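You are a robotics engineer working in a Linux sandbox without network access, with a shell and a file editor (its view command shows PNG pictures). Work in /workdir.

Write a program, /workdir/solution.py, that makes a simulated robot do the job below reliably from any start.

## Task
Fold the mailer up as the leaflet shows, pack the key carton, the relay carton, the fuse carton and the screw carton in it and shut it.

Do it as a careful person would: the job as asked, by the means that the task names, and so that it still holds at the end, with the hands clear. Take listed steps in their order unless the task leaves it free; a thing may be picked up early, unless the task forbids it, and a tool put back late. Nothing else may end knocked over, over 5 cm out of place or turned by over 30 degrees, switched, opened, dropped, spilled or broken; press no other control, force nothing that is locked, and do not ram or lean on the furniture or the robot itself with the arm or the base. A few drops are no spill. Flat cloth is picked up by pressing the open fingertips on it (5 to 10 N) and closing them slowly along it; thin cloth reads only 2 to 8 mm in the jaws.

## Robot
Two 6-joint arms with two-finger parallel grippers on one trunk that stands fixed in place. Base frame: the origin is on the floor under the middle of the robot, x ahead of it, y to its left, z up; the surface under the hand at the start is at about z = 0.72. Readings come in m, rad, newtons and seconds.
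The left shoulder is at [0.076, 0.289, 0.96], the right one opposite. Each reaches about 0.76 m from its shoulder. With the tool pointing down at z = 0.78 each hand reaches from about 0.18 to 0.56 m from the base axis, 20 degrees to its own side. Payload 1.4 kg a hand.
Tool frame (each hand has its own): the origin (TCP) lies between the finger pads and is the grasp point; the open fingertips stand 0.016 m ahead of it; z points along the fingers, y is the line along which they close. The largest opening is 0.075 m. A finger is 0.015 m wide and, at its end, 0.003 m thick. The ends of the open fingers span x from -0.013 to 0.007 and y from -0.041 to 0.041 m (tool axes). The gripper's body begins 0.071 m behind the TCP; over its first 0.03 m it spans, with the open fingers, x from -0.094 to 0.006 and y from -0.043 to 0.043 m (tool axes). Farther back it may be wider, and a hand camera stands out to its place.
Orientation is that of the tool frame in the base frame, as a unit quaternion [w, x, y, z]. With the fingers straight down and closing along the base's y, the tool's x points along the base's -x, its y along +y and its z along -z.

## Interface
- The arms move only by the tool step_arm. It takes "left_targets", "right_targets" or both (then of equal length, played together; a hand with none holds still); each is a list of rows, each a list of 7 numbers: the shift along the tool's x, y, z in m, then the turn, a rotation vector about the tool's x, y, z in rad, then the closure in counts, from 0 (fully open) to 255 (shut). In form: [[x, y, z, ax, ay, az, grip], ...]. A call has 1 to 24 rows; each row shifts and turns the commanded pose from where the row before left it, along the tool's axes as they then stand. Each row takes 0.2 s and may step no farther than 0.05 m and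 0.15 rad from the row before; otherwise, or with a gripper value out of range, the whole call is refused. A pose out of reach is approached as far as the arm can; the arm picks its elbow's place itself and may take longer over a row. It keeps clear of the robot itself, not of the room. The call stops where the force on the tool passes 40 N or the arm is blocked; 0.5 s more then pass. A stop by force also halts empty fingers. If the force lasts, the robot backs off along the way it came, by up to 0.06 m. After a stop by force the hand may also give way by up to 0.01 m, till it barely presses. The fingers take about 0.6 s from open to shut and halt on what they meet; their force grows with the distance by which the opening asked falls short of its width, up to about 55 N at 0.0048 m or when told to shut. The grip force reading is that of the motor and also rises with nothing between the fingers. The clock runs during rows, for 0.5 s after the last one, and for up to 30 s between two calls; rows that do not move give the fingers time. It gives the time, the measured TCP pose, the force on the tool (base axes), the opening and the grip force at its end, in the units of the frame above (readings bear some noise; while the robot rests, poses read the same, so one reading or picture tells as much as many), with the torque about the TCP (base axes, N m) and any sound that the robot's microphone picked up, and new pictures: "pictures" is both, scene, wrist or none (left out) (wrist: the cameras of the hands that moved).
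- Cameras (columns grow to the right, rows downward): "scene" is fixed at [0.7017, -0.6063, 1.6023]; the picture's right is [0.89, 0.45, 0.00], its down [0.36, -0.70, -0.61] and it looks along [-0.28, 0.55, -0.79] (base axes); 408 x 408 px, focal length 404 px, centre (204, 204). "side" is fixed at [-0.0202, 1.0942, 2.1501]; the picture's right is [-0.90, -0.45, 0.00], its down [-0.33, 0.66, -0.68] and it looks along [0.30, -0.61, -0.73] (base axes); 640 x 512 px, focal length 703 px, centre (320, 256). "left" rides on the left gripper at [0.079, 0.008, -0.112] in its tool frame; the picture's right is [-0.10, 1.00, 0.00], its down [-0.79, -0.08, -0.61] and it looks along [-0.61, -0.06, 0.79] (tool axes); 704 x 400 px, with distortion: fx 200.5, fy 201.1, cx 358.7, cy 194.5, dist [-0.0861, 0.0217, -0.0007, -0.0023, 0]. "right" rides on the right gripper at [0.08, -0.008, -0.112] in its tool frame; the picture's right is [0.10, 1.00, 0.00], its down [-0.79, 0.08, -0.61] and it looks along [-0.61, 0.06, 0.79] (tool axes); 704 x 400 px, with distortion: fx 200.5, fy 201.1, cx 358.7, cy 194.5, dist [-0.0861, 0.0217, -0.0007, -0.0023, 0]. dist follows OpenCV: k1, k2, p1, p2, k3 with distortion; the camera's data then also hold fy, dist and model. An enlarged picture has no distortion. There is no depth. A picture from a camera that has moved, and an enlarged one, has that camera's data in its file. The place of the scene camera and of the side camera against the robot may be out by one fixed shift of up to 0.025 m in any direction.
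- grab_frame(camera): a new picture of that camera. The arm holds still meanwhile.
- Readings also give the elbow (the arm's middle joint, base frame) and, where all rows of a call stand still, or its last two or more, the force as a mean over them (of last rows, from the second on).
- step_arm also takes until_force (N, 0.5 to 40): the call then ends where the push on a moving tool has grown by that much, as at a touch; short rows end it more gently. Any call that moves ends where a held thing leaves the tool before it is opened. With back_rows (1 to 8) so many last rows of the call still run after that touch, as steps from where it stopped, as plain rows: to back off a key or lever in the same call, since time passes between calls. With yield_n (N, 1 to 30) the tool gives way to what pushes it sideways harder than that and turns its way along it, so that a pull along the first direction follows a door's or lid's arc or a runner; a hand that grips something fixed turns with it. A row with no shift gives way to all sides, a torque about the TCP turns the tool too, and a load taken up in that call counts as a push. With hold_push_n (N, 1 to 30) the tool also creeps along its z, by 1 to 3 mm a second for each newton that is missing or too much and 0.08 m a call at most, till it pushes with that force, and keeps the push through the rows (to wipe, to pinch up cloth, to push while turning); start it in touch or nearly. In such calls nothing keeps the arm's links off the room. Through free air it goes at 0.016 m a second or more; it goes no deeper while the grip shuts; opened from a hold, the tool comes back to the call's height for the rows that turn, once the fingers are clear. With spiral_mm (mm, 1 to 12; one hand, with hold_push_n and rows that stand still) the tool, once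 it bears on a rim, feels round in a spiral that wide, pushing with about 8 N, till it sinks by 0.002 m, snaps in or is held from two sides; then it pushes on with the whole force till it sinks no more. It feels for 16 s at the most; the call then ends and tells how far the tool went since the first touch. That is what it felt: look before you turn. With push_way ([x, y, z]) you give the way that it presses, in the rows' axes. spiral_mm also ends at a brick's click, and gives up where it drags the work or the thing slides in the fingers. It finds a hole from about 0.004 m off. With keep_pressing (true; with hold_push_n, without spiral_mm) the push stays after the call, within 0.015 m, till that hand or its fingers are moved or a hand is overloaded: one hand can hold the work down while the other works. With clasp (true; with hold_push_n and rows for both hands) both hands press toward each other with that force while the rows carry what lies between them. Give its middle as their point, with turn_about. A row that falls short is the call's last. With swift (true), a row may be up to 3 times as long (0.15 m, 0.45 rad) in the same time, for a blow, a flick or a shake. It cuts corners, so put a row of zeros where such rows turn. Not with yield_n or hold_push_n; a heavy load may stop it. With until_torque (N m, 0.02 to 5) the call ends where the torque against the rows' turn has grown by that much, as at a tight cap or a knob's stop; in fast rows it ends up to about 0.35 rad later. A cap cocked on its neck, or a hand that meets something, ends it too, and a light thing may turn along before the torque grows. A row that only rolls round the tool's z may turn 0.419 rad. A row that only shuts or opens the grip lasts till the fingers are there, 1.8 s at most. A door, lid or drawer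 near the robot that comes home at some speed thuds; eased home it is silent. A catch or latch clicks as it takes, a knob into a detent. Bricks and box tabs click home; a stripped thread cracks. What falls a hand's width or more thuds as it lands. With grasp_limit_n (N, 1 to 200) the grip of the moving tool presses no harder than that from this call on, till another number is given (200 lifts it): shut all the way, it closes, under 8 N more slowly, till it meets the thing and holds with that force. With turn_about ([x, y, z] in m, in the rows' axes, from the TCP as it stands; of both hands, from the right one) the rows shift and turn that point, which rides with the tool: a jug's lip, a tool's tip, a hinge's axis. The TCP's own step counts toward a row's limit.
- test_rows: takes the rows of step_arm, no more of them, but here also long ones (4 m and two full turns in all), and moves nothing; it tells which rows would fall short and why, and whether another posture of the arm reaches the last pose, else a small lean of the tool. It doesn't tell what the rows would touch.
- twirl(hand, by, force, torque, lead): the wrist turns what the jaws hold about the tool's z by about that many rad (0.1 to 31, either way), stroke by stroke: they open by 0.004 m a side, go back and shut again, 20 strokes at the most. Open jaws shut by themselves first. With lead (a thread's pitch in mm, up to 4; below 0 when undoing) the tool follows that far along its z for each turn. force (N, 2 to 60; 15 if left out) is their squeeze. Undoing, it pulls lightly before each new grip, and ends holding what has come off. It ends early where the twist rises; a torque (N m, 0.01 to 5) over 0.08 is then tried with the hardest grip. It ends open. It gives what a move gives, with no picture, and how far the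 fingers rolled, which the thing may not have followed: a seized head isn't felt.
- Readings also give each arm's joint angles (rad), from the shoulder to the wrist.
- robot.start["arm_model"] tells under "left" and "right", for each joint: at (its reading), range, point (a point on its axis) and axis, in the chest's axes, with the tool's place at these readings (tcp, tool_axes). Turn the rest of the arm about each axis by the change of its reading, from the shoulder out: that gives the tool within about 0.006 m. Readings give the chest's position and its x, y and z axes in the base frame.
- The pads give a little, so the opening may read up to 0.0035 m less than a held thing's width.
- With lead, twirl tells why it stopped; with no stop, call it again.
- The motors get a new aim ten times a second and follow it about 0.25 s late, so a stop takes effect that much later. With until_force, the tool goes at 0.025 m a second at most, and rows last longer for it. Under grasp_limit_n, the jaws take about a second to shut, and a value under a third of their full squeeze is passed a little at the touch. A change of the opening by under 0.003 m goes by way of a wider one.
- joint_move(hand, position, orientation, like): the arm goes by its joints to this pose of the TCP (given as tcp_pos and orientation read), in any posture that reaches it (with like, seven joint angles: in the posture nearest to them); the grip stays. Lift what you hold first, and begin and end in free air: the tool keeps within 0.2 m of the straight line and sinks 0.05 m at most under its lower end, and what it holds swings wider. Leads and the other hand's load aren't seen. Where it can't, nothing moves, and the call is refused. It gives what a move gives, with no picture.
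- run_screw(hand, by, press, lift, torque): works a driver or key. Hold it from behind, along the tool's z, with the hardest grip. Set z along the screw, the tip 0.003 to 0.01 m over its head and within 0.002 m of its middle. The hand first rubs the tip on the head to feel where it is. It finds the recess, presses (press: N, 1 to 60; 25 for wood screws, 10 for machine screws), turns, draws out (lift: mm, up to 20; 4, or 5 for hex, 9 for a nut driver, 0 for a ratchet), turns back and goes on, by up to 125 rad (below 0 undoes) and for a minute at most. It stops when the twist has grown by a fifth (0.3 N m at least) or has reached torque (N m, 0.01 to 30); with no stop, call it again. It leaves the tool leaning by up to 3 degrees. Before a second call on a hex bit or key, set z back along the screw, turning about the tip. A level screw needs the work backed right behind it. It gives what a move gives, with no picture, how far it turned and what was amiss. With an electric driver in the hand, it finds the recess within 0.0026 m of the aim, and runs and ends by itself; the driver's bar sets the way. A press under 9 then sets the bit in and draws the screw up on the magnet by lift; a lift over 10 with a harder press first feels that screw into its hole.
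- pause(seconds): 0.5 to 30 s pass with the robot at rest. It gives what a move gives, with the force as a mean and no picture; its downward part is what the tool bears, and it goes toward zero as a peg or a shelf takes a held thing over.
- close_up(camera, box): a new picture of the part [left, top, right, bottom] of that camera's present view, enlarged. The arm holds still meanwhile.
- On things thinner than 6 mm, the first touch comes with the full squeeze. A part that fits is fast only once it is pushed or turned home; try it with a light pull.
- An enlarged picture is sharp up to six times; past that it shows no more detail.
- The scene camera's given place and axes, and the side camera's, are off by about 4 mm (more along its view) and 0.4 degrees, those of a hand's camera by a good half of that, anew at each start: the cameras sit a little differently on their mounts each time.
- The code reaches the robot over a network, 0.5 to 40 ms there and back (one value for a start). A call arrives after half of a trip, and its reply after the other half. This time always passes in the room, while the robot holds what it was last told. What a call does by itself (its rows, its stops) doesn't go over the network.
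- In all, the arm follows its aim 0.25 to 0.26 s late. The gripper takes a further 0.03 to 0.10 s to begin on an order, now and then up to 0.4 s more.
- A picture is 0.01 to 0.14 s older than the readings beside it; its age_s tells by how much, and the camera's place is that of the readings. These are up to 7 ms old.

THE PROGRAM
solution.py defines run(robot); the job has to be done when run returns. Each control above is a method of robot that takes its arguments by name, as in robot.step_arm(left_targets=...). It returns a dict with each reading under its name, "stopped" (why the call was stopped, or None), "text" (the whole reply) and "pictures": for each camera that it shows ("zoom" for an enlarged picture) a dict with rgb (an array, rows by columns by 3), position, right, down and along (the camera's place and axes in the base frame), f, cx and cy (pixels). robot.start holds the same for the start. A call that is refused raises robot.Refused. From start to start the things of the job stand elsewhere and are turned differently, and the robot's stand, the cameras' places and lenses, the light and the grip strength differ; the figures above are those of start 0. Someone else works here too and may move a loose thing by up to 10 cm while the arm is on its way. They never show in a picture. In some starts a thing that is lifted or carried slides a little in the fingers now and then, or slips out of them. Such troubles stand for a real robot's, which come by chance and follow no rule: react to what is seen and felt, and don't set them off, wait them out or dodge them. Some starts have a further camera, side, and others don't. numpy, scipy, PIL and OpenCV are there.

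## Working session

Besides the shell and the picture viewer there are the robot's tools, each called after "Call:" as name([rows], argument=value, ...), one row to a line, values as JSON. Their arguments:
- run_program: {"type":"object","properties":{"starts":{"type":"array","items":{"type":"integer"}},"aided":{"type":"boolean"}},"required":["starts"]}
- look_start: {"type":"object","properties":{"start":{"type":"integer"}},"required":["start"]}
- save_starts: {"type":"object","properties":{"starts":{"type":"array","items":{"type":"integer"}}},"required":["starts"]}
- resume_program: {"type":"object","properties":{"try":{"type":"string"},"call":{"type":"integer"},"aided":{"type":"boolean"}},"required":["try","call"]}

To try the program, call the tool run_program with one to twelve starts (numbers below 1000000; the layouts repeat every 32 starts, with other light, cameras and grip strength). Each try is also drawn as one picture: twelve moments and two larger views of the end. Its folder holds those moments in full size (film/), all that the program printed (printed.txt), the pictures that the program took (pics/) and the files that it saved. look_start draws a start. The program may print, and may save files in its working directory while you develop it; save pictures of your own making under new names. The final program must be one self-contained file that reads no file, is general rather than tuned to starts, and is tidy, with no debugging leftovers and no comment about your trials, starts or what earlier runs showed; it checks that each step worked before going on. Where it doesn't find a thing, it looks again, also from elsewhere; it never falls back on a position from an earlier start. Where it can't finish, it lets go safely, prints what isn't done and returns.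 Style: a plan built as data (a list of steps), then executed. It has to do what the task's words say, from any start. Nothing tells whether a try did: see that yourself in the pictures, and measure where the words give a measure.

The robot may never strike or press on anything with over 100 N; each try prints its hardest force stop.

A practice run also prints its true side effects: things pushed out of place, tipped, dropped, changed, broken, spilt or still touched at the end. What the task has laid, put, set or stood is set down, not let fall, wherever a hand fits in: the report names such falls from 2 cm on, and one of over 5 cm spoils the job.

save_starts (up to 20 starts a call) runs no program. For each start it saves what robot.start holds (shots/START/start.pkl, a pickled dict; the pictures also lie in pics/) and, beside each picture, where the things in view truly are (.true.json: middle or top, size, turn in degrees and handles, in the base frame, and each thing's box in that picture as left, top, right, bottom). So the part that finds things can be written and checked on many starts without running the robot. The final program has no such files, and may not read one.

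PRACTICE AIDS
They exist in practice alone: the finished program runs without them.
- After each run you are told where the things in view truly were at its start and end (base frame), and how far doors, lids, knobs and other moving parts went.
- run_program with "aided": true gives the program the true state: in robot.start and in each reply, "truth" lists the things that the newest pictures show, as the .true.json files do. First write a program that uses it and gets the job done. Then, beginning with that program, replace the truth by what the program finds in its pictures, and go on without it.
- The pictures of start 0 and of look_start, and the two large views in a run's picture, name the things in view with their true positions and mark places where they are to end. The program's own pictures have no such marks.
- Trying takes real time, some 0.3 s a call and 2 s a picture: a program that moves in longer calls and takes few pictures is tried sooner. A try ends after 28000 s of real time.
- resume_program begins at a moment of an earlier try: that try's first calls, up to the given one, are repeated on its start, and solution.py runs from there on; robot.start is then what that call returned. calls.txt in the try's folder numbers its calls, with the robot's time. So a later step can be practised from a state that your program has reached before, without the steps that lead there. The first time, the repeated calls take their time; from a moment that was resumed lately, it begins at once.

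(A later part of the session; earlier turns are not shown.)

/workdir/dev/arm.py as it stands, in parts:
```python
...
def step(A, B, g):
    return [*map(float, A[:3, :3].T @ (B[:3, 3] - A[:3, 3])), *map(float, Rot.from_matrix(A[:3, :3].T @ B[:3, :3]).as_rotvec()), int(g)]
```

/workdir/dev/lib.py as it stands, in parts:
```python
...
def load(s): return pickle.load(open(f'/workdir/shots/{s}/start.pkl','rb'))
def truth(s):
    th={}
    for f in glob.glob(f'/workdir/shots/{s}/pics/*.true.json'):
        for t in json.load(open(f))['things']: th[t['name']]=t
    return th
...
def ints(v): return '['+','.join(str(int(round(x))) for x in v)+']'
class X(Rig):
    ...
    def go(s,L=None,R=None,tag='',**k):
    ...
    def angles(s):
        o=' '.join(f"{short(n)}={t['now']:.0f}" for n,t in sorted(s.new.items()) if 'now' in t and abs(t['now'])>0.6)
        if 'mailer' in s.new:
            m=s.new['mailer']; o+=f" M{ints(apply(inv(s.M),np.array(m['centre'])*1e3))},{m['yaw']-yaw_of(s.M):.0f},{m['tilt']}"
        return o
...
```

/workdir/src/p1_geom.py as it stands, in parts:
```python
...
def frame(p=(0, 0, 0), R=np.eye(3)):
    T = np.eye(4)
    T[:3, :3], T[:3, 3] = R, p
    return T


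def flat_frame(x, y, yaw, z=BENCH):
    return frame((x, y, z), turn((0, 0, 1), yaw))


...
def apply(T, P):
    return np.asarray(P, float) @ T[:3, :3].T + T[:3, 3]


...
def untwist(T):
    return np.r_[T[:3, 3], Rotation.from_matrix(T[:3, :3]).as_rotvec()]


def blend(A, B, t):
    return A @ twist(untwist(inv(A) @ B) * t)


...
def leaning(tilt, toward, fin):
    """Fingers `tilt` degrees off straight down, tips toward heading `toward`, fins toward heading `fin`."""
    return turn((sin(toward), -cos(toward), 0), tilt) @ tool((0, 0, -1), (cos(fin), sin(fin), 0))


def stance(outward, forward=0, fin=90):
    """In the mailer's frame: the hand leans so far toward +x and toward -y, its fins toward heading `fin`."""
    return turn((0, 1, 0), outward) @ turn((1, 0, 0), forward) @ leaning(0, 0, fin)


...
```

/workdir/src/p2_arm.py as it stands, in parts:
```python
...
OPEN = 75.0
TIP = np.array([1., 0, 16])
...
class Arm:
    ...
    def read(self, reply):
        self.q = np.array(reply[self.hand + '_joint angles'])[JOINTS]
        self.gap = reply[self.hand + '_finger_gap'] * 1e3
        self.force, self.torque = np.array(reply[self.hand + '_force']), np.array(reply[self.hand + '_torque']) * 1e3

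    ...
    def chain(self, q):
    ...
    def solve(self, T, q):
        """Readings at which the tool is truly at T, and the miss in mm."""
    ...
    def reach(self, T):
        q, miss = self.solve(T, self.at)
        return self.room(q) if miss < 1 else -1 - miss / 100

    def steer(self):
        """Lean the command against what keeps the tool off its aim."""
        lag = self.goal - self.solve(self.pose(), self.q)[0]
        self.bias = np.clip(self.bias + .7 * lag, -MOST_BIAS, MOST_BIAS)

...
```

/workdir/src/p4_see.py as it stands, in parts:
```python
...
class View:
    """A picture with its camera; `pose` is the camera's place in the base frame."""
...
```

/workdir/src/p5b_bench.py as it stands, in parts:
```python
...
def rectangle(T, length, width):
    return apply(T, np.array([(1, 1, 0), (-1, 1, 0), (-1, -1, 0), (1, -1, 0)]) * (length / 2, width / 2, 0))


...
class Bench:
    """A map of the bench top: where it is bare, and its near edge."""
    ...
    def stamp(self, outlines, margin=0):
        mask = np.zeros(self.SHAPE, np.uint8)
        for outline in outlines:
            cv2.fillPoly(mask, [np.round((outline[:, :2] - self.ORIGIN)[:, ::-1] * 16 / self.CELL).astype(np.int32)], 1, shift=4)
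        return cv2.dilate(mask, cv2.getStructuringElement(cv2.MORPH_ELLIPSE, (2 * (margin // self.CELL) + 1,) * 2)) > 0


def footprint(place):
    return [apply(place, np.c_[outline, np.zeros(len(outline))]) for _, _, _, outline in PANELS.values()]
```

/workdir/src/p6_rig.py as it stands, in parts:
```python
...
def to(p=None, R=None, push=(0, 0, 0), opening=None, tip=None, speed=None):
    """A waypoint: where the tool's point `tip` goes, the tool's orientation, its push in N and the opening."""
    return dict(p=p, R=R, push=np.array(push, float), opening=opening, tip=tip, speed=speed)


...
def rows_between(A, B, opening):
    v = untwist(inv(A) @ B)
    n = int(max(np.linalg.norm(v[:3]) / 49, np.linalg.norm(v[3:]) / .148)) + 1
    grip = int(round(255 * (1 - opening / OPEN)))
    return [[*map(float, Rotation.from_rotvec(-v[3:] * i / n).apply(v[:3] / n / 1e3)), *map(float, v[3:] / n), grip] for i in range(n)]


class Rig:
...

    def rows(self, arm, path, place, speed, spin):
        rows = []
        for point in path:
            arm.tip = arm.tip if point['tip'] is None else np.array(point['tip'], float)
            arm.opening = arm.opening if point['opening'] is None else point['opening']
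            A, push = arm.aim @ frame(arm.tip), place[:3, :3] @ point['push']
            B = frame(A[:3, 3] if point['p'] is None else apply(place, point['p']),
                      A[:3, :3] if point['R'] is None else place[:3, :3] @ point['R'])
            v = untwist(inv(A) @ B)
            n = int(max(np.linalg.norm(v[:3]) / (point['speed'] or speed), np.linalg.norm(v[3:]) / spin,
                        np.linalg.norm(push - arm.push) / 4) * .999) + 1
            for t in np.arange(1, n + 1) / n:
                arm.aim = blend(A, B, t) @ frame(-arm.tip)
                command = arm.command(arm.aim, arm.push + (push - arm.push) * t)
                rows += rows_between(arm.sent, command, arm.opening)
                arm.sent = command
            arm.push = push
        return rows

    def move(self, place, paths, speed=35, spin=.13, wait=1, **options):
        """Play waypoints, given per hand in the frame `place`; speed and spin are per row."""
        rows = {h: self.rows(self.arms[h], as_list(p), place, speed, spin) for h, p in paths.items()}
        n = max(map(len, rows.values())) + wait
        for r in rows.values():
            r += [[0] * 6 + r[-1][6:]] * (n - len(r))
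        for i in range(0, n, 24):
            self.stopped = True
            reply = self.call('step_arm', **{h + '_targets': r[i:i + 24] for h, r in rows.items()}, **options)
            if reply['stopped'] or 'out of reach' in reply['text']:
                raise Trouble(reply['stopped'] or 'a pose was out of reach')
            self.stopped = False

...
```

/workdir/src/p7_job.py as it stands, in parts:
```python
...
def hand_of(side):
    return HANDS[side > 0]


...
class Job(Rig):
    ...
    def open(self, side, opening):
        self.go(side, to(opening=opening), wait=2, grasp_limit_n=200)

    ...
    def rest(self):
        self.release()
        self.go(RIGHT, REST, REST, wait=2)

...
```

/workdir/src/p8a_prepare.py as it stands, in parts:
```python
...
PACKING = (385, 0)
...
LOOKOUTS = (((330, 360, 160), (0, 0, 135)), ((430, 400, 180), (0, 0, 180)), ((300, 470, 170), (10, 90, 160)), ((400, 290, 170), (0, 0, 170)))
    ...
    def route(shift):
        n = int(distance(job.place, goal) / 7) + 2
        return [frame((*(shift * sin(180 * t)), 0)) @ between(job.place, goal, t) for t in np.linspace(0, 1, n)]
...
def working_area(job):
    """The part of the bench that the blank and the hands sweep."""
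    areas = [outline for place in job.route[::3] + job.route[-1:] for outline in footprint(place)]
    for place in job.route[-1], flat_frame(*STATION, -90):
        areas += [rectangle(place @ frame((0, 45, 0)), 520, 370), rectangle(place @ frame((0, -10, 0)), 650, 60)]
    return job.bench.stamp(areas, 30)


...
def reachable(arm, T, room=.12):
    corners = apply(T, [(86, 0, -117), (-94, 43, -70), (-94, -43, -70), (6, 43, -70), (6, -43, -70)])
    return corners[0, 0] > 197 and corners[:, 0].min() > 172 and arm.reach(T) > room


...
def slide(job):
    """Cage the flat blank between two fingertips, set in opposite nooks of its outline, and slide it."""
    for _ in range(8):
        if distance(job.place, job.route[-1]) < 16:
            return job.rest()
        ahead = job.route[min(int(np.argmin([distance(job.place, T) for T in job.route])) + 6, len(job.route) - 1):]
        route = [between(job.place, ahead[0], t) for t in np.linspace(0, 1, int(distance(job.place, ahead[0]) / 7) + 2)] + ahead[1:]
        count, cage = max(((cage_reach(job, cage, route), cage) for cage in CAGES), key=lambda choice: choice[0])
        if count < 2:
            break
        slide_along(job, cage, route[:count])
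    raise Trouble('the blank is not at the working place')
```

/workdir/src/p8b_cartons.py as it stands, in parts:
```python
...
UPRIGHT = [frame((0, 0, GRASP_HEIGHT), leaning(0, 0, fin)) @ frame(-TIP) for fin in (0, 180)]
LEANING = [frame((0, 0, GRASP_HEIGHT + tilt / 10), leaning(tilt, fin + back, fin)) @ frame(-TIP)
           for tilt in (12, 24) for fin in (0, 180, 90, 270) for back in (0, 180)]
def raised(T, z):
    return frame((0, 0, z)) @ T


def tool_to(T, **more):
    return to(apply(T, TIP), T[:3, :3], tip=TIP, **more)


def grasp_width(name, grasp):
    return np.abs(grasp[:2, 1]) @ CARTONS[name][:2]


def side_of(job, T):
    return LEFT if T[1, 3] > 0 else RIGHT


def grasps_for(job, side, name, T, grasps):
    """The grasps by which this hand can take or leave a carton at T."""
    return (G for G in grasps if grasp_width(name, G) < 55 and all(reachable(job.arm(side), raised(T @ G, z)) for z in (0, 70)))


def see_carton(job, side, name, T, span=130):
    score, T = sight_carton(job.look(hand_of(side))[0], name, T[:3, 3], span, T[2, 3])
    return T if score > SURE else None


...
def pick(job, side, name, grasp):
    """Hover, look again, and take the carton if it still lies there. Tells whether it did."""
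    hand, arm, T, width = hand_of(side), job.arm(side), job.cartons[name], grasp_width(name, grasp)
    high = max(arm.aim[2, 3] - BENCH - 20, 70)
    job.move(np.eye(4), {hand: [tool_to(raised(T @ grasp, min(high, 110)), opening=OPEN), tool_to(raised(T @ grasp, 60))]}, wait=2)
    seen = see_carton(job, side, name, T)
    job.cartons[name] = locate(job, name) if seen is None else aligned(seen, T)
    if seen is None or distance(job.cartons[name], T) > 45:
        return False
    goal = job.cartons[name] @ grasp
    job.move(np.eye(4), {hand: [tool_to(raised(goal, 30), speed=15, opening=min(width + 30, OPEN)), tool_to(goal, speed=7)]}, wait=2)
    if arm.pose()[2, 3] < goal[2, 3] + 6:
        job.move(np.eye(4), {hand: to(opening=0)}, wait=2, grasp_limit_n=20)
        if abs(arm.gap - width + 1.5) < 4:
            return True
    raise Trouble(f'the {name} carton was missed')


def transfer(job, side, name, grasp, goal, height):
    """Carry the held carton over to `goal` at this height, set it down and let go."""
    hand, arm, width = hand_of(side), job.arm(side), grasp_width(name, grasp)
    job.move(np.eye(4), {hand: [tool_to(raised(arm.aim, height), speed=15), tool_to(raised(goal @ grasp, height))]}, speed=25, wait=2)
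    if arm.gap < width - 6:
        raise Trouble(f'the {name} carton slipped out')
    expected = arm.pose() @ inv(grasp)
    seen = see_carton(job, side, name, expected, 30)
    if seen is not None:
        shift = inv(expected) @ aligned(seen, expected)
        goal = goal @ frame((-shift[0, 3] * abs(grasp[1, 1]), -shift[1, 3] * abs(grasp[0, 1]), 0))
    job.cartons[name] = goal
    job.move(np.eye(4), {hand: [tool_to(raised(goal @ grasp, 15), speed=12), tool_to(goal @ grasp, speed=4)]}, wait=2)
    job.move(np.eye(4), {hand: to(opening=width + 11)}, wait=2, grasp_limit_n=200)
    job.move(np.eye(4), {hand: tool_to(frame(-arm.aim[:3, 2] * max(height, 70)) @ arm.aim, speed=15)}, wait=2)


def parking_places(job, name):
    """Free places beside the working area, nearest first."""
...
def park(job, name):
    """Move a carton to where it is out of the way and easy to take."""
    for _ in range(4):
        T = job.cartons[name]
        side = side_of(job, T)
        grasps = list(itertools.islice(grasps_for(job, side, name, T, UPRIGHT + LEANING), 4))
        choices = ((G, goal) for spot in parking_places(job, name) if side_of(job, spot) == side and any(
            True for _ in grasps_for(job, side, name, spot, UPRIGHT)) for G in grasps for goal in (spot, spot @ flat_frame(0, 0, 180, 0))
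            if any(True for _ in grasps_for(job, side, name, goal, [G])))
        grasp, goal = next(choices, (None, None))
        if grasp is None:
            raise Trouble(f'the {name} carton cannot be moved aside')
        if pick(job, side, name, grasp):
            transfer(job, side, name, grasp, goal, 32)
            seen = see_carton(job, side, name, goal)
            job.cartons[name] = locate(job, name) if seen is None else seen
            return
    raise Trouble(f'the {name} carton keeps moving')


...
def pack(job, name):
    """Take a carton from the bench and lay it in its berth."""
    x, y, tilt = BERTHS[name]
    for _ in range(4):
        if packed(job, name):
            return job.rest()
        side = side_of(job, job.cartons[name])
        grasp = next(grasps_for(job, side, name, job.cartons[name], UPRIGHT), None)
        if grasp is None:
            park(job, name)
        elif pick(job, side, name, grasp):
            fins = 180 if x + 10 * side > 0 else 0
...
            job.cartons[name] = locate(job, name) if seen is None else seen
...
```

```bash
            berth = job.place @ frame((x, y, CARD + tilt / 5), stance(0, tilt, fins) @ grasp[:3, :3].T)
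            transfer(job, side, name, grasp, berth, 85)
            seen = see_carton(job, side, name, job.place @ frame((x, y, CARD)))
            job.cartons[name] = locate(job, name) if seen is None else seen
    raise Trouble(f'the {name} carton is not in the mailer')
E
cat > src/p8c_fold.py <<'E'


# ---------------------------------------------------------------- steps: folding the box
# Card springs back to about half of its bend, so each panel is bent well beyond square.

WALLS = {'front': (55, 115), 'back': (55, 115)}


def ears_of(wall, low=-70, high=30):
    return {f'{hand} {wall} ear': (low, high) for hand in HANDS}


def pinch_up(job, spot, outward, R, tip_x, pivot, roll, press, grip, dip=1.6):
    """Lift a flat panel's edge: one fingertip stands at `spot`, the other catches the edge, and the hand rolls."""
    def rolled(angle):
        return turn((-sin(outward), cos(outward), 0), angle) @ R
    way = np.array([cos(outward), sin(outward), 0])
    p, push, finger = np.array([*spot, 2]) - 1.5 * way, (0, 0, -press) - 6 * way, -np.sign(R[:, 1] @ way)
    job.go(RIGHT, to(p + (0, 0, 33), rolled(dip), opening=OPEN, tip=(tip_x, 39 * finger, 16)), wait=2)
    place = job.see_closely(RIGHT)
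    job.go(RIGHT, [to(p + (0, 0, 7), speed=10), to(p + (0, 0, .5), push=(0, 0, -1), speed=3), to(push=(0, 0, -5)),
                   to(p, push=(0, 0, -12)), to(push=push)], place=place, wait=2)
    job.go(RIGHT, to(push=push, opening=0), place=place, grasp_limit_n=grip)
    job.go(RIGHT, [to(p, rolled(dip - 4.1), push, tip=(tip_x, pivot * finger, 16))], place=place, spin=.008)
    job.go(RIGHT, to(p, rolled(roll), push), place=place, spin=.12, wait=0)
    caught = job.arm(RIGHT).gap > 50
    job.go(RIGHT, to(p + (0, 0, 1), push=(0, 0, -10), opening=OPEN), place=place, wait=3, grasp_limit_n=200)
    job.go(RIGHT, [to(p + (0, 0, 18) + 3 * way, speed=12), to(p + (0, 0, 58), R)], place=place)
    if not caught:
        raise Trouble('the edge slipped from the fingers')


def bend_home(job, pressing):
    """Press a wall down till the fingertip is low enough."""
    for _ in range(6):
        job.go(RIGHT, pressing, speed=4, wait=4)
        if job.tip(RIGHT)[2] < 24:
            break
        pressing = pressing[-1:]
    job.relax(RIGHT)


def fold_front(job):
    def arc(angle, force=3.5, inward=0, way=None):
        way = angle if way is None else way
        y, z = (2 - 63 * cos(angle), 63 * sin(angle) - 12) if angle <= 90 else (
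            -54 * cos(angle) - 2 * sin(angle), 1.4 + 54 * sin(angle) - 2 * cos(angle))
        return to((60, y - 61.5, z), push=(0, force * sin(way) + inward * cos(angle), force * cos(way) - inward * sin(angle)))
    if job.angles['front'] < 9:
        job.release()
        job.go(RIGHT, to((40, -50, 100), stance(0, 0, 180), tip=TIP, opening=OPEN))
        overhangs = job.place[0, 3] - 122 < job.bench.edge
        pinch_up(job, (40, -50), -90, stance(0, 0, 180), tip_x=1, pivot=35, roll=-35, press=20, grip=11, dip=6 if overhangs else 1.6)
    job.hold(RIGHT, [to((60, -134, 60), stance(0, 12, 180), tip=(1, 37.5, 16), opening=OPEN), to((60, -134, 40))], (65, 25), leaning(32, 165, 90))
    job.go(RIGHT, to((60, -130, 4), speed=8))
    job.go(RIGHT, [arc(15, 0, 5), arc(25, 3, 4), arc(35, 3, 3), arc(45, 3.5, 2), arc(55), arc(65)], speed=5)
    job.steer(RIGHT, [arc(80, 4), arc(92, 4.2), arc(105, 4.5), arc(116, 5), arc(126, 5), arc(134, 5.5, 0, 136)], speed=8)
    bend_home(job, [arc(146, 14, 0, 160), arc(155, 27, 0, 170)])
    job.go(RIGHT, [arc(angle, 0) for angle in (158, 140, 120, 100, 85)] + [to((60, -85, 49)), to((60, -90, 110))], speed=12)
    job.rest()
    job.see({'front': (0, 130)} | ears_of('front'))
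    job.expect('front', 72, 108)


def start_back(job):
    """Lift the edge of a wing, get a finger under it, and raise the lid and the back wall with it."""
    def hand(lean, heading, swing):
        return turn((1, 0, 0), swing) @ turn((0, 0, 1), heading) @ stance(lean)

    def under(angle, force):
        p, axes = on('back', (97, 190, -2), {'back': angle})
        return to(p, hand(55 + angle / 10, min(0, angle / 5 - 20), .55 * angle), axes[:, 2] * force)
    if job.angles['back'] < 20:
        job.release()
        job.go(RIGHT, to((120, 120, 110), leaning(25, 90, 90), opening=OPEN))
        pinch_up(job, (76, 197), 0, leaning(30, 90, 90), tip_x=6, pivot=36.5, roll=-26, press=18, grip=10)
        job.hold(RIGHT, to((165, 190, 50), hand(55, -20, 0), tip=(1, -39, 16), opening=OPEN), (55, -15), stance(22, 5, 80))
        job.go(RIGHT, [to((165, 190, 30)), to((160, 190, 3), speed=6)], wait=2)
        job.go(RIGHT, to((97, 190, 3), push=(-1, 0, 0), speed=3))
        job.go(RIGHT, [under(angle, 1.5) for angle in (10, 20, 30, 45, 60, 72)], speed=12)
        job.go(RIGHT, [under(angle, 0) for angle in (60, 45, 35, 25)] + [to(on('back', (190, 190, -8), {'back': 25})[0])], speed=25)
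        job.go(RIGHT, [to((230, 120, 110), stance(45, 10, 90), tip=TIP), REST])
        job.rest()
        job.see({'back': (0, 70)} | ears_of('back'))
    job.expect('back', 20, 115)


BACK_SWING = (  # wall angle, x, radius, depth, stance
    (15, 90, 145, 3, 55, 21, 76), (35, 75, 145, 3, 55, 18, 78), (60, 75, 145, 3, 58, 4, 87), (80, 75, 140, 3, 50, -3, 95),
    (95, 75, 130, 4, 38, -3, 102), (110, 72, 105, 5, 30, 0, 105), (122, 70, 80, 5, 30, 0, 105), (133, 65, 56, 5, 30, 0, 105),
    (148, 65, 55, 4, 26, 0, 105), (162, 65, 55, 3, 22, 0, 105))


def fold_back(job):
    def behind(angle, force=0, way=None, out=0):
        (x, radius, depth, *lean), way = lookup(BACK_SWING, angle), angle if way is None else way
        return to(on('back', (x + out, 61.5 + radius, -depth), {'back': angle})[0], stance(*lean),
                  (0, -force * sin(way), force * cos(way)), opening=0, tip=TIP)
    job.hold(RIGHT, [to((225, 170, 80), stance(50, 15, 80)), behind(15, out=85)], (180, -15), stance(28))
    job.go(RIGHT, [behind(angle, np.interp(angle, (30, 90), (0, 2))) for angle in (15, 35, 50, 65, 80, 95)], speed=15)
    job.steer(RIGHT, [behind(110, 2.2, 112), behind(122, 3, 128), behind(128, 3.7, 136), behind(134, 5, 145)], speed=10)
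    bend_home(job, [behind(146, 14, 162), behind(155, 27, 170)])
    job.go(RIGHT, [behind(angle) for angle in (158, 145, 133, 122, 110, 95, 80)] + [to((210, 95, 125), stance(45, 5))], speed=15)
    job.go(RIGHT, REST)
    job.rest()
    job.see({'back': (20, 120)} | ears_of('back'))
    job.expect('back', 70, 105)


EAR_SWING = {  # ear angle, depth, stance
    'back': ((-60, 24, 40, 0, 75), (-45, 19, 40, 0, 75), (-15, 9, 40, 0, 75), (15, 5, 40, 3, 75), (45, 5, 40, 10, 72),
             (75, 5, 40, 20, 60), (105, 4, 40, 30, 50), (135, 3, 38, 37, 42), (170, 3, 30, 42, 28)),
    'front': ((-60, 8, 5, 15, 185), (-45, 6, 5, 15, 185), (-15, 6, 15, 15, 190), (15, 5, 30, 10, 190), (45, 5, 40, 10, 190),
              (75, 5, 45, 10, 190), (105, 5, 45, 8, 190), (135, 6, 40, 0, 185), (170, 4, 30, -10, 180))}


def fold_ear(job, side, wall):
    def behind(angle, force=0, clear=0, **more):
        depth, *lean = lookup(EAR_SWING[wall], angle)
        p, axes = on(f'right {wall} ear', (145, 81.5 * rear, -depth - clear), {wall: 86 - 6 * (angle > 130) * (force > 0), f'right {wall} ear': angle})
        return to(p, stance(*lean), axes[:, 2] * force, opening=0, tip=TIP, **more)
    rear, name = 1 if wall == 'back' else -1, f'{hand_of(side)} {wall} ear'
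    start = behind(-48, 0, 4, speed=6 if rear > 0 else 15)
    if rear > 0:
        ready = [to((215, 110, 70), stance(35, 10, 75), opening=0, tip=TIP), to((170, 135, 30)), to(start['p'] + (8, 12, 0), speed=12)]
    else:
        ready = [to((170, -30, 130), stance(20, 10, 140), opening=0, tip=TIP), to(start['p'] + (0, -4, 75), start['R'])]
    job.hold(side, ready + [start], (180, -15), stance(28))
    job.go(side, [behind(angle, 1.3) for angle in (*range(-35, 146, 20), 160, 174)], speed=8, wait=2)
    job.go(side, [behind(angle) for angle in (150, 125, 105, 85, 65)] + [to((160, 25 * rear, 50), speed=15), REST | dict(speed=25)], speed=12, wait=2)
    job.see(WALLS | {name: (-60, 130)})
    job.expect(name, 72, 115)


def take_front(job, side, x, z, force):
    """Grip the front wall from above."""
    job.release()
    y = -62 - z * cos(job.angles['front'])
    job.go(side, [to((x + 55, -55, 125), stance(0, 0, 145), opening=50, tip=TIP), to((x, y - 3, 95), stance(0, 0, 180)),
                  to((x, y, z), speed=20)], wait=2)
    job.go(side, to(opening=20), wait=2)
    if job.grip(side, force) < .8:
        raise Trouble('the front wall was missed')


def leave_front(job, side):
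    job.go(side, to())
    job.open(side, 34)
    job.go(side, [to((*job.aim(side)[:2], 100), stance(0, 0, 180), speed=25), to((150, -50, 125), stance(10, 0, 135)), REST])


def square_front(job):
    """Grip the front wall and stand it upright."""
    take_front(job, LEFT, 40, 25, 15)
    job.go(LEFT, to((40, -63, 25), stance(0, -4, 180), (0, 0, -1)), wait=4)
    leave_front(job, LEFT)
    job.rest()
    job.see(WALLS)
    job.expect('front', 82, 97)


def square_back(job):
    """Grip a wing, stand the back wall upright by it and straighten the wing."""
    def wing(wall, angle, out=0, **more):
        p, axes = on('right wing', (108, 192, 1.4), {'back': wall, 'right wing': angle})
        R = axes @ turn((1, 0, 0), -90) @ stance(25, 0, 0)
        return to(p - R[:, 2] * out, R, tip=TIP, **more)
    wall = job.angles['back']
    job.hold(RIGHT, to((210, 20, 170), stance(20, 0, 45), opening=OPEN, tip=TIP), *FLOOR_HOLD)
    job.go(RIGHT, [wing(wall, 5, 65), wing(wall, 5, speed=20)], wait=2)
    job.go(RIGHT, wing(wall, 5, opening=20), wait=2)
    job.grip(RIGHT, 15)
    job.go(RIGHT, wing(88, -20), spin=.06, speed=8, wait=4)
    job.go(RIGHT, wing(88, -2), spin=.06, wait=2)
    job.open(RIGHT, 50)
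    job.go(RIGHT, [wing(88, -2, 80, speed=25), to((220, 0, 150), stance(25, 10, 60)), REST], wait=2)
    job.see(WALLS)
    job.expect('back', 82, 97)


FLOOR_HOLD = (65, -32), stance(0, 11, 86)


def on_inner(outer, top, inner, radius, lean, force=0, drag=0, opening=0, depth=0, forward=25, face=0):
    """A waypoint for the outer finger, or the shut fingers, on the outside of the inner side wall."""
    p, axes = on('right inner', (173.2 + radius, -12, -depth), {'right outer': outer, 'right top': top, 'right inner': inner})
    return to(p, stance(lean, forward), axes[:, 2] * force + axes[:, 0] * drag, opening, (1, opening / 2 + face, 16))


def raise_side(job, side):
    """Buckle the side flap up by its edge, get under it, and stand the outer wall up."""
    def edge(angle, force):
        return to((176 + 63 * cos(angle), -12, 2 + 63 * sin(angle)),
                  push=(-force * cos(angle) - 1.5 * sin(angle), 0, 1.5 * cos(angle) - force * sin(angle)))

    def under(angle, radius, force):
        return on_inner(angle, 16, 14, radius, np.interp(angle, (10, 90), (50, 25)), force, -.5, depth=3, forward=np.interp(angle, (0, 60), (15, 25)))
    job.hold(side, to((252, -12, 70), stance(50, 15), opening=0, tip=TIP), *FLOOR_HOLD)
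    job.go(side, [to((250, -12, 15), speed=20), to((248, -12, 2), speed=5), to((240, -12, 2), push=(-2, 0, 0), speed=3),
                  to((239, -12, 2), push=(-4.5, 0, 0))], wait=2)
    job.go(side, [edge(*point) for point in ((8, 4.5), (16, 4.5), (26, 4.5), (36, 4.5), (46, 4), (56, 3), (66, 2))], speed=5)
    job.go(side, [to((216, -12, 50)), to((232, -12, 36)), to((255, -12, 30), speed=15), to((248, -12, 3)), to((214, -12, 3), speed=6)], speed=8)
    job.go(side, [under(0, 36, 1.2), under(15, 33, 1.2), under(30, 30, 1.2)], speed=10)
    job.go(side, [under(45, 28, 1.3), under(60, 26, 1.4), under(75, 24, 1.5), under(91, 22, 2)], speed=12)


def roll_side(job, side):
    """Roll the inner wall over and down with one finger while the other keeps the outer wall up."""
    def down(angle, radius, force=2.5):
        lean = np.interp(angle, (14, 40), (15, 0))
        opening = np.clip((106.5 - on_inner(90, 90, angle, radius, lean)['p'][0]) / cos(lean), 8, OPEN)
        return on_inner(90, 90, angle, radius, lean, force, .5, opening)
    job.steer(side, [on_inner(91, top, 15, 22, lean, force, opening=opening, face=2) for top, lean, opening, force in (
        (30, 25, 30, 3.5), (45, 24, 60, 4), (60, 22, 70, 4.5), (75, 20, 70, 4.5), (88, 18, 70, 4.5))], speed=5)
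    job.steer(side, [down(15, 32, 3.5), down(18, 42, 3), down(25, 50)], speed=6)
    job.steer(side, [down(38, 50), down(50, 50)], speed=8)
    job.relax(side)
    job.go(side, [down(62, 50, 2), down(74, 50, 1)], speed=8)


def seat_side(job, side):
    """Squeeze both walls together, push the inner one down till its tabs click, and press the ridge flat."""
    def ridge(z, force=0, **more):
        return to((97, -2, z), stance(0, 12, 35), (0, 0, -force), opening=0, tip=(3, 0, 16), **more)
    clicks = job.clicks
    job.go(side, to((93, -12, 14), stance(0, 25), (0, 0, -1), tip=TIP), wait=2)
    job.grip(side, 200)
    for _ in range(5):
        job.go(side, to((99, -12, 15)), wait=3)
        if job.arm(side).gap < 11:
            break
    else:
        raise Trouble('the inner wall does not go home')
    job.grip(side, 7)
    for force in (12, 15, 18, 21, 24):
        z = job.tip(side)[2]
        if job.clicks > clicks or z < 10:
            break
        job.go(side, to((99, -12, z - 2), push=(0, 0, -force)), wait=2)
    job.go(side, to((99, -12, job.tip(side)[2] + 1)))
    job.open(side, 35)
    job.go(side, [to((100, -25, 100), speed=20), to((130, -20, 120))])
    job.release()
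    job.go(side, [to((110, -10, 110), stance(0, 15, 45), opening=0, tip=TIP), ridge(90), ridge(72, speed=8), ridge(67, 2, speed=3), ridge(66, 14)], wait=3)
    job.go(side, [ridge(67), ridge(110, speed=20)])
    return job.clicks > clicks


def fold_side(job, side):
    raise_side(job, side)
    roll_side(job, side)
    clicked = seat_side(job, side)
    outer, top, inner = (f'{hand_of(side)} {name}' for name in ('outer', 'top', 'inner'))
    job.angles.update({outer: 90, top: 90, inner: 90})
    job.rest()
    job.see(WALLS | {outer: (30, 100)})
    job.expect(outer, 82, 98)
    if not clicked:
        raise Trouble('the tabs did not click')


def carry(job, spot):
    """Draw the mailer by its front wall to this spot, square to the robot."""
    goal = flat_frame(max(spot[0], job.bench.edge + 80), spot[1], -90)
    for _ in range(3):
        if distance(job.place, goal) < 35:
            return
        side = LEFT if job.place[1, 3] > -130 else RIGHT
        take_front(job, side, 68, 34, 200)
        job.go(side, to((68, -62, 36)))
        job.place = goal
        job.go(side, [to((68, -62, 36), stance(0, 0, 180)), to((68, -62, 33))], speed=12, spin=.05, wait=2)
        leave_front(job, side)
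        job.rest()
        job.see(WALLS)
    raise Trouble('the mailer is not at the working place')
E
cat > src/p8d_shut.py <<'E'


# ---------------------------------------------------------------- steps: shutting it

WING_PINCH = (54, 60, 121)


def on_wing(angle, force=0, depth=0, out=0, **more):
    """One finger behind the wing, the other behind the lid."""
    (p, axes), R = on('right wing', (134.4, 182.4, -depth), {'back': 90, 'right wing': angle}), stance(52, 0, 0)
    opening = (42 * sin(angle) + 14) * (angle > 0)
    return to(p - R[:, 2] * out, R, axes[:, 2] * force, opening, (1, -opening / 2, 16), **more)


def pinch_wing(job, side):
    """With the other hand holding the front wall, fold a wing in and squeeze it flat on the lid."""
    take_front(job, -side, 68, 34, 200)
    job.go(side, [to((230, 20, 150), stance(30, 0, 45), opening=0, tip=TIP), on_wing(0, 0, 22, 50), on_wing(0, 0, 22)], to(push=(0, 0, -10)), wait=2)
    job.go(side, [on_wing(*point) for point in ((0, 0, 12), (15, 1.5, 8), (30, 2, 6), (50, 2.3, 4), (70, 2.5, 2), (90, 2.5),
                                                (105, 2.5), (120, 2), (135, 1), (150,), (163,))], speed=8, wait=2)
    job.go(side, to(WING_PINCH, tip=TIP))
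    job.grip(side, 200)
    job.go(side, to(), wait=3)
    if not 4.5 < job.arm(side).gap < 12:
        raise Trouble('the wing is not between the fingers')


def leave_wing(job, side):
    job.go(side, [on_wing(angle) for angle in (150, 135, 120, 100, 80)] + [on_wing(75, out=70, speed=25)], speed=12)


def fold_wing(job, side):
    name = f'{hand_of(side)} wing'
    pinch_wing(job, side)
    leave_wing(job, side)
    job.go(side, REST)
    leave_front(job, -side)
    job.rest()
    job.see({'lid': (-20, 25), name: (0, 130)})
    job.expect(name, 87, 125)


def caging(lid, squeeze=5, swing=2):
    """One finger keeps the tuck flap bent while the other lies on the lid."""
    forward = max(0, lid - 32)
    slant, R = lid - forward, stance(np.interp(lid, (0, 40), (10, 0)), forward, 180)
    opening = 35 * (cos(slant + 22) + sin(slant + 22) * sin(slant) / cos(slant)) + 3
    p, axes = on('tuck', (35, 279.1, 0), {'back': 90, 'lid': lid, 'tuck': 112})
    return to(p, R, axes[:, 2] * squeeze - swing * np.array([0, cos(lid), sin(lid)]), opening, (1, opening / 2, 16))


def fold_tuck(job):
    """While the left hand keeps the lid by its wing, bend the tuck flap over and keep it so."""
    def behind(angle, radius, force=0, way=0):
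        return to((30, 61.5 - radius * sin(angle), 182.6 + radius * cos(angle)), stance(*lookup(((0, 20, 12), (90, 10, 5)), angle), 180),
                  (0, -force * cos(way), -force * sin(way)), 54, (1, 27, 16))
    pinch_wing(job, LEFT)
    leave_front(job, RIGHT)
    job.go(RIGHT, [to((150, 0, 265), stance(20, 15, 150), opening=54, tip=TIP), behind(-12, 84), behind(-24, 48)], to(WING_PINCH), wait=2)
    angle, force, radius = -15, 4, 43
    for _ in range(18):
        job.go(RIGHT, behind(min(angle + 14, 106), radius, force, angle + 8), to(WING_PINCH, push=(0, force * cos(angle + 8), 0)), speed=8, wait=2)
        ahead, above = 61.5 + 2 * (job.tip(LEFT)[1] - 60) - job.tip(RIGHT)[1], job.tip(RIGHT)[2] - 182.6
        last, angle = angle, np.degrees(np.arctan2(ahead, above))
        if angle > 102:
            break
        force, radius = min(force + (angle - last < 7), 9), np.clip(radius + .6 * (42 - np.hypot(ahead, above)), 36, 56)
    else:
        raise Trouble('the tuck flap does not bend')
    job.go(RIGHT, caging(0), to(WING_PINCH), speed=6, wait=2)
    leave_wing(job, LEFT)


def swing_lid(job):
    """With a left fingertip on the side wall, swing the lid down till the tuck flap is behind the front wall."""
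    def pin(z, force=0, x=101, **more):
        return to((x, -5, z), stance(42, 0, 10), (0, 0, -force), opening=0, tip=(3, 0, 16), **more)

    def polar(p):
        return np.hypot(p[1] - 61.5, p[2] - 62.9), np.degrees(np.arctan2(61.5 - p[1], p[2] - 62.9))
    job.go(LEFT, [pin(100, x=150), pin(80, speed=15), pin(72, speed=6)], wait=3)
    job.steer(LEFT, [pin(72)])
    job.go(LEFT, [pin(67, 2, speed=3), pin(66, 15)], wait=3)
    (radius, start), lid, squeeze, swing = polar(caging(0)['p']), 0, 4, 2
    for _ in range(22):
        job.go(RIGHT, caging(min(lid + 9, 70), squeeze, swing), speed=5, wait=2)
        reach, angle = polar(job.tip(RIGHT))
        gain, lid = angle - start - lid, angle - start
        if lid > 68:
            return
        squeeze = np.clip(squeeze + .25 * (reach - radius), 1, 9)
        swing = np.clip(swing + .6 * (gain < min(5, 68 - lid + gain)) - .6 * (gain > 11), 0, 6)
    raise Trouble('the lid does not come down')


def press_lid(job):
    def on_lid(angle, force, forward=0, opening=OPEN):
        p, axes = on('lid', (35, 206, 0), {'back': 90, 'lid': angle})
        return to(p, stance(0, forward, 180), axes[:, 2] * force, opening, (1, -opening / 2, 16))
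    job.go(RIGHT, [on_lid(71, 3, 22, 48), on_lid(72, 4, 8, 60), on_lid(74, 5, 0, 72)], speed=5, spin=.08, wait=2)
    job.go(RIGHT, [on_lid(80, 6), on_lid(87, 7), on_lid(91, 12)], speed=5, wait=3)
    job.relax(LEFT)
    job.go(RIGHT, [on_lid(88, 0), to((90, -20, 140), speed=12)], [to((101, -5, 68)), to((150, -5, 120), speed=12)], speed=5)
    job.rest()
    job.angles.update({'lid': 90, 'tuck': 90, 'left wing': 90, 'right wing': 90})
    job.see({'lid': (0, 95)})
    job.expect('lid', 86, 96)
E
cat > src/p9_plan.py <<'E'


# ---------------------------------------------------------------- the plan

Step = namedtuple('Step', 'title action arguments back', defaults=((), 0))
TRIES = 3
PLAN = [
    Step('find the mailer and the cartons', survey),
    Step('choose the working place', plan_route),
    *[Step(f'clear the way of the {name} carton', clear, (name,)) for name in CARTONS],
    Step('slide the blank to the working place', slide),
    Step('fold the front wall up', fold_front),
    Step('lift the back wall', start_back),
    Step('fold the back wall up', fold_back),
    Step('bring the mailer within reach of both hands', carry, (STATION,)),
    *[Step(f'fold the {hand_of(side)} {wall} ear in', fold_ear, (side, wall)) for side in (RIGHT, LEFT) for wall in ('back', 'front')],
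    Step('square the front wall', square_front),
    Step('square the back wall', square_back),
    *[Step(f'fold the {hand_of(side)} side wall up and lock it', fold_side, (side,)) for side in (RIGHT, LEFT)],
    Step('bring the box in front of the robot', carry, (PACKING,)),
    *[Step(f'pack the {name} carton', pack, (name,)) for name in CARTONS],
    Step('fold the right wing', fold_wing, (RIGHT,)),
    Step('fold the left wing and the tuck flap', fold_tuck),
    Step('swing the lid down', swing_lid, back=1),
    Step('press the lid shut', press_lid, back=2)]


def run(robot):
    job, done, failures = Job(robot), 0, Counter()
    while done < len(PLAN):
        step = PLAN[done]
        try:
            step.action(job, *step.arguments)
            done += 1
        except (Trouble, robot.Refused) as trouble:
            print(f'Could not {step.title}: {trouble}')
            job.draw_back()
            return
    print('The mailer is folded, packed and shut.')
E
echo done
```

```text
done
```

```bash
cd /workdir; python3 - <<'E'
s=open('src/p6_rig.py').read()
a=s.index("    def rows(");b=s.index("    def move(")
s=s[:a]+'''    def rows(self, arm, path, place, speed, spin):
        rows = []
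        for point in path:
            arm.tip = arm.tip if point['tip'] is None else np.array(point['tip'], float)
            arm.opening = arm.opening if point['opening'] is None else point['opening']
            A, push = arm.aim @ frame(arm.tip), place[:3, :3] @ point['push']
            B = frame(A[:3, 3] if point['p'] is None else apply(place, point['p']),
                      A[:3, :3] if point['R'] is None else place[:3, :3] @ point['R'])
            for A, B in arm.legs(A, B):
                v = untwist(inv(A) @ B)
                n = int(max(np.linalg.norm(v[:3]) / (point['speed'] or speed), np.linalg.norm(v[3:]) / spin,
                            np.linalg.norm(push - arm.push) / 4) * .999) + 1
                for t in np.arange(1, n + 1) / n:
                    arm.aim = blend(A, B, t) @ frame(-arm.tip)
                    command = arm.command(arm.aim, arm.push + (push - arm.push) * t)
                    rows += rows_between(arm.sent, command, arm.opening)
                    arm.sent = command
                arm.push = push
        return rows

'''+s[b:]
open('src/p6_rig.py','w').write(s)
s=open('src/p2_arm.py').read()
s=s.replace('''    def steer(self):''','''    def legs(self, A, B):
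        """The way between two poses of the tip, split where the wrist has to roll the long way round."""
        q = self.solve(B @ frame(-self.tip), self.at)[0] if np.trace(A[:3, :3].T @ B[:3, :3]) < 0 else self.goal
        if abs(q[5] - self.goal[5]) < 2.4:
            return [(A, B)]
        middle = frame((A[:3, 3] + B[:3, 3]) / 2, self.chain((q + self.goal) / 2)[0][:3, :3])
        return [(A, middle), (middle, B)]

    def steer(self):''')
open('src/p2_arm.py','w').write(s)
s=open('src/p8a_prepare.py').read()
s=s.replace('''    return job.bench.stamp(areas, 30)''','''    return job.bench.stamp(areas + [rectangle(flat_frame(*PACKING, -90) @ frame((0, 60, 0)), 440, 80)], 30)''')
open('src/p8a_prepare.py','w').write(s)
s=open('src/p8b_cartons.py').read()
a=s.index("def grasps_for");b=s.index("def see_carton")
s=s[:a]+'''def can_grasp(side, job, name, T, grasp):
    return grasp_width(name, grasp) < 55 and all(reachable(job.arm(side), raised(T @ grasp, z)) for z in (0, 80))


def grasps_for(side, job, name, T, grasps):
    """The grasps by which this hand can take a carton at T, the handiest first."""
    return sorted((G for G in grasps if can_grasp(side, job, name, T, G)), key=lambda G: 10 * G[2, 2] - job.arm(side).reach(T @ G))


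'''.replace('side, job','job, side')+s[b:]
s=s.replace('''    high = max(arm.aim[2, 3] - BENCH - 20, 70)
    job.move(np.eye(4), {hand: [tool_to(raised(T @ grasp, min(high, 110)), opening=OPEN), tool_to(raised(T @ grasp, 60))]}, wait=2)
''','''    job.move(np.eye(4), {hand: [tool_to(raised(T @ grasp, 80), opening=OPEN), tool_to(raised(T @ grasp, 60))]}, wait=2)
''')
s=s.replace('''def transfer(job, side, name, grasp, goal, height):
    """Carry the held carton over to `goal` at this height, set it down and let go."""
    hand, arm, width = hand_of(side), job.arm(side), grasp_width(name, grasp)
    job.move(np.eye(4), {hand: [tool_to(raised(arm.aim, height), speed=15), tool_to(raised(goal @ grasp, height))]}, speed=25, wait=2)
''','''def transfer(job, side, name, grasp, goal, height, aside=(0, 0, 0)):
    """Carry the held carton to `goal` at this height, coming in from `aside`; set it down and let go."""
    hand, arm, width, over = hand_of(side), job.arm(side), grasp_width(name, grasp), raised(goal @ grasp, height)
    job.move(np.eye(4), {hand: [tool_to(raised(arm.aim, height), speed=15), tool_to(frame(aside) @ over), tool_to(over)]}, speed=25, wait=2)
''')
a=s.index("        grasps = list(itertools");b=s.index("        grasp, goal = next")
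s=s[:a]+'''        grasps = grasps_for(job, side, name, T, UPRIGHT + LEANING)[:4]
        spots = (spot for spot in parking_places(job, name) if side_of(job, spot) == side and can_grasp(job, side, name, spot, UPRIGHT[0]))
        choices = ((G, goal) for spot in spots for G in grasps for goal in (spot, spot @ flat_frame(0, 0, 180, 0))
                   if can_grasp(job, side, name, goal, G))
'''+s[b:]
s=s.replace('''        grasp = next(grasps_for(job, side, name, job.cartons[name], UPRIGHT), None)
        if grasp is None:
            park(job, name)
        elif pick(job, side, name, grasp):
            fins = 180 if x + 10 * side > 0 else 0
            berth = job.place @ frame((x, y, CARD + tilt / 5), stance(0, tilt, fins) @ grasp[:3, :3].T)
            transfer(job, side, name, grasp, berth, 85)
            seen = see_carton(job, side, name, job.place @ frame((x, y, CARD)))
''','''        grasps = grasps_for(job, side, name, job.cartons[name], UPRIGHT)
        if not grasps:
            park(job, name)
        elif pick(job, side, name, grasps[0]):
            fins = 180 if x + 10 * side > 0 else 0
            berth = job.place @ frame((x, y, CARD + tilt / 5), stance(0, tilt, fins) @ grasps[0][:3, :3].T)
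            transfer(job, side, name, grasps[0], berth, 85, job.place[:3, 0] * (230 * side - x))
            seen = see_carton(job, side, name, job.place @ frame((x, y, CARD)))
            job.go(side, [to((210, -30, 110)), REST])
''').replace("            return job.rest()\n        side","            return\n        side").replace("side_of(job, ","side_of(")
open('src/p8b_cartons.py','w').write(s)
E
cat > dev/dry2.py <<'E'
"""Plays the plan with ideal arms; reports reach per step."""
import sys; sys.path.insert(0,'/workdir/dev')
import lib
from lib import *
import multiprocessing as mp
cv2.setNumThreads(1)
def callers():
    f=sys._getframe(); o={}
    while f: o.setdefault(f.f_code.co_name,f); f=f.f_back
    return o
class R_:
    class Refused(Exception): pass
class Dry(Job):
    def __init__(s,n):
        r=R_(); r.start=load(n); Job.__init__(s,r); th=truth(n); m=th['mailer']; s.place=flat_frame(*np.array(m['centre'][:2])*1e3,m['yaw']); s.worst=[]; s.t=0; s.log=[]; s.trace=[]
        s.cartons={k:flat_frame(*np.array(th[k+' carton']['centre'][:2])*1e3,th[k+' carton']['yaw']) for k in CARTONS}
        s.bench=Bench([View(p) for p in r.start['pictures'].values()],footprint(s.place)+[rectangle(T,CARTONS[k][0]+30,CARTONS[k][1]+30) for k,T in s.cartons.items()])
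        for a in s.arms.values():
            a.command=(lambda T,push,a=a,f=a.command: s.cmd(a,f,T,push))
    def cmd(s,a,f,T,push):
        c=f(T,push); cam=apply(c,(86,0,-117)); plat=(cam[0]-190)/200 if 735<cam[2]<880 else 1; miss=a.solve(T,a.goal)[1]
        room=a.room(a.goal) if miss<1 else -1
        s.trace.append((a.hand,T,a.opening,s.place,dict(s.angles)))
        if min(room,plat)<.1:
            fs=[v for k,v in callers().items() if 'p8' in v.f_code.co_filename]; s.worst.append((round(min(room,plat),2),a.hand[0]+'P'*int(plat<room),f'{fs[0].f_code.co_name}:{fs[0].f_lineno}'))
        return c
    def call(s,c,**k):
        s.t+=.6+.2*len(k.get('left_targets',k.get('right_targets',[]))); C=callers(); s.clicks+=1
        for h,a in s.arms.items():
            a.q=a.goal.copy(); a.force=np.zeros(3)
            if h+'_targets' in k:
                a.gap=a.opening
                if a.opening==0:
                    for n,g in(('take_front',2),('pinch_up',60),('seat_side',9),('pinch_wing',7),('pick',0),('transfer',0)):
                        if n in C: a.gap=g or C[n].f_locals['width']-1.5; break
        return dict(stopped=None,text='')
    def see(s,loose=()): s.t+=2
    def see_closely(s,side): return s.place
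    def expect(s,n,lo,hi): s.angles[n]=30 if lo==20 else 90
lib.see_carton=lambda job,side,name,T,span=0:T
def one(n):
    j=Dry(n); o=f'{n} edge{j.bench.edge:.0f}'; t0=time.time()
    for a,side in((j.arms['left'],-1),(j.arms['right'],1)): j.go(side,to(LOOKOUTS[1][0],leaning(*LOOKOUTS[1][1]),tip=TIP),place=ROOM)
    for k,st in enumerate(PLAN[1:last],1):
        j.worst=[]; was={k:v for k,v in j.cartons.items()}
        try: st.action(j,*st.arguments)
        except Trouble as e: o+=f' [{st.title}: {e}]'; break
        if st.action is plan_route: o+=f' st{ints(j.route[-1][:2,3])}'
        if st.action is clear and was[st.arguments[0]] is not j.cartons[st.arguments[0]]: o+=f' {st.arguments[0][0]}{ints(j.cartons[st.arguments[0]][:2,3])}'
        if j.worst: o+=f' {k}:'+','.join(map(str,min(j.worst)))
    return o+f' t={j.t:.0f} cpu{time.time()-t0:.0f}'
if __name__=='__main__':
    last=int(sys.argv[1]); print('\n'.join(mp.Pool(2).map(one,eval(sys.argv[2]))))
E
python3 dev/dry2.py 99 "[28,16]"
```

```text
28 edge166 st[395,-70] k[310,300] r[530,260] f[480,-380] s[320,-440] t=706 cpu5
16 edge178 st[395,-70] k[440,300] f[300,-410] s[470,-380] t=697 cpu5
```

```bash
cd /workdir; python3 dev/dry2.py 7 "range(32)" | sed 's/ cpu.*//'
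```

```text
multiprocessing.pool.RemoteTraceback: 
"""
Traceback (most recent call last):
  File "/workdir/dev/dry2.py", line 43, in one
    for a,side in((j.arms['left'],-1),(j.arms['right'],1)): j.go(side,to(LOOKOUTS[1][0],leaning(*LOOKOUTS[1][1]),tip=TIP),place=ROOM)
                                                            ~~~~^^^^^^^^^^^^^^^^^^^^^^^^^^^^^^^^^^^^^^^^^^^^^^^^^^^^^^^^^^^^^^^^^^^^^
  File "/workdir/src/p7_job.py", line 47, in go
    self.move(self.place if place is None else place, paths, **options)
    ~~~~~~~~~^^^^^^^^^^^^^^^^^^^^^^^^^^^^^^^^^^^^^^^^^^^^^^^^^^^^^^^^^^
  File "/workdir/src/p6_rig.py", line 68, in move
    rows = {h: self.rows(self.arms[h], as_list(p), place, speed, spin) for h, p in paths.items()}
               ~~~~~~~~~^^^^^^^^^^^^^^^^^^^^^^^^^^^^^^^^^^^^^^^^^^^^^^
  File "/workdir/src/p6_rig.py", line 60, in rows
    command = arm.command(arm.aim, arm.push + (push - arm.push) * t)
  File "/workdir/dev/dry2.py", line 19, in <lambda>
    a.command=(lambda T,push,a=a,f=a.command: s.cmd(a,f,T,push))
                                              ~~~~~^^^^^^^^^^^^
  File "/workdir/dev/dry2.py", line 25, in cmd
    fs=[v for k,v in callers().items() if 'p8' in v.f_code.co_filename]; s.worst.append((round(min(room,plat),2),a.hand[0]+'P'*int(plat<room),f'{fs[0].f_code.co_name}:{fs[0].f_lineno}'))
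                                                                                                                                                 ~~^^^
IndexError: list index out of range
"""

The above exception was the direct cause of the following exception:

Traceback (most recent call last):
  File "/workdir/dev/dry2.py", line 53, in <module>
    last=int(sys.argv[1]); print('\n'.join(mp.Pool(2).map(one,eval(sys.argv[2]))))
                                           ~~~~~~~~~~~~~~^^^^^^^^^^^^^^^^^^^^^^^
IndexError: list index out of range
```

```bash
cd /workdir; sed -i "s/if 'p8' in v.f_code.co_filename\]/if 'p8' in v.f_code.co_filename or k=='one']/" dev/dry2.py; python3 dev/dry2.py 7 "range(32)" 2>&1| sed 's/ cpu.*//' | tail -32
```

```text
0 edge222 st[395,-70] k[310,300] t=43
1 edge118 st[395,-70] r[470,280] f[490,-380] s[450,-440] [slide the blank to the working place: the blank is not at the working place] t=69
2 edge168 st[395,-70] f[520,-380] s[290,-380] 6:-3.91,r,slide:153 t=68
3 edge268 st[406,-70] r[420,310] f[480,-380] s[510,-440] t=75
4 edge262 st[400,-70] k[420,320] r[530,260] f[520,-380] t=69
5 edge168 st[395,-70] f[380,-450] s[470,-380] t=67
6 edge308 st[395,-70] k[530,340] r[470,280] f[470,-380] s[450,-440] t=95
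7 edge158 st[395,-110] k[400,300] r[290,240] 3:0.08,lP,pick:56 s[300,-420] t=79
8 edge228 st[395,-150] k[380,300] r[290,240] 3:0.08,lP,transfer:76 f[300,-460] s[470,-460] t=92
9 edge268 st[406,-70] f[310,-430] s[480,-380] t=64
10 edge268 st[406,-70] f[520,-380] s[380,-450] t=60
11 edge158 st[395,-70] k[430,300] s[470,-380] t=58
12 edge318 st[396,-70] k[510,270] [clear the way of the relay carton: the relay carton cannot be moved aside] t=24
13 edge222 st[395,-70] k[420,300] f[470,-380] t=60
14 edge222 st[395,-70] k[450,300] f[520,-380] t=65
15 edge226 st[395,-70] k[510,270] [clear the way of the fuse carton: the fuse carton cannot be moved aside] t=21
16 edge178 st[395,-70] k[440,300] f[300,-410] s[470,-380] t=75
17 edge182 st[395,-70] f[350,-450] s[470,-380] t=62
18 edge98 st[395,-110] k[380,300] r[290,240] 3:0.08,lP,transfer:76 s[290,-460] t=86
19 edge178 st[395,-70] k[510,270] r[300,280] s[470,-380] t=71
20 edge262 st[400,-70] k[520,270] r[380,310] s[510,-440] t=77
21 edge268 st[406,-70] k[500,300] s[520,-380] t=61
22 edge178 st[395,-80] k[320,320] r[480,270] f[300,-390] s[470,-390] t=86
23 edge212 st[395,-70] k[430,300] r[290,240] t=63
24 edge222 st[395,-70] f[290,-380] s[290,-440] t=62
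25 edge222 st[395,-70] f[300,-380] s[490,-380] t=61
26 edge218 st[395,-70] f[470,-380] s[300,-380] t=60
27 edge282 st[390,-70] k[510,300] r[380,310] f[340,-450] s[520,-380] t=90
28 edge166 st[395,-70] k[310,300] r[530,260] f[480,-380] s[320,-440] t=86
29 edge162 st[395,-70] k[360,300] r[290,240] 3:0.07,lP,pick:56 [clear the way of the fuse carton: the fuse carton cannot be moved aside] t=40
30 edge162 st[395,-80] f[400,-460] s[290,-390] 5:0.07,rP,pick:56 t=67
31 edge178 st[395,-70] k[290,300] r[420,310] f[290,-380] t=78
```

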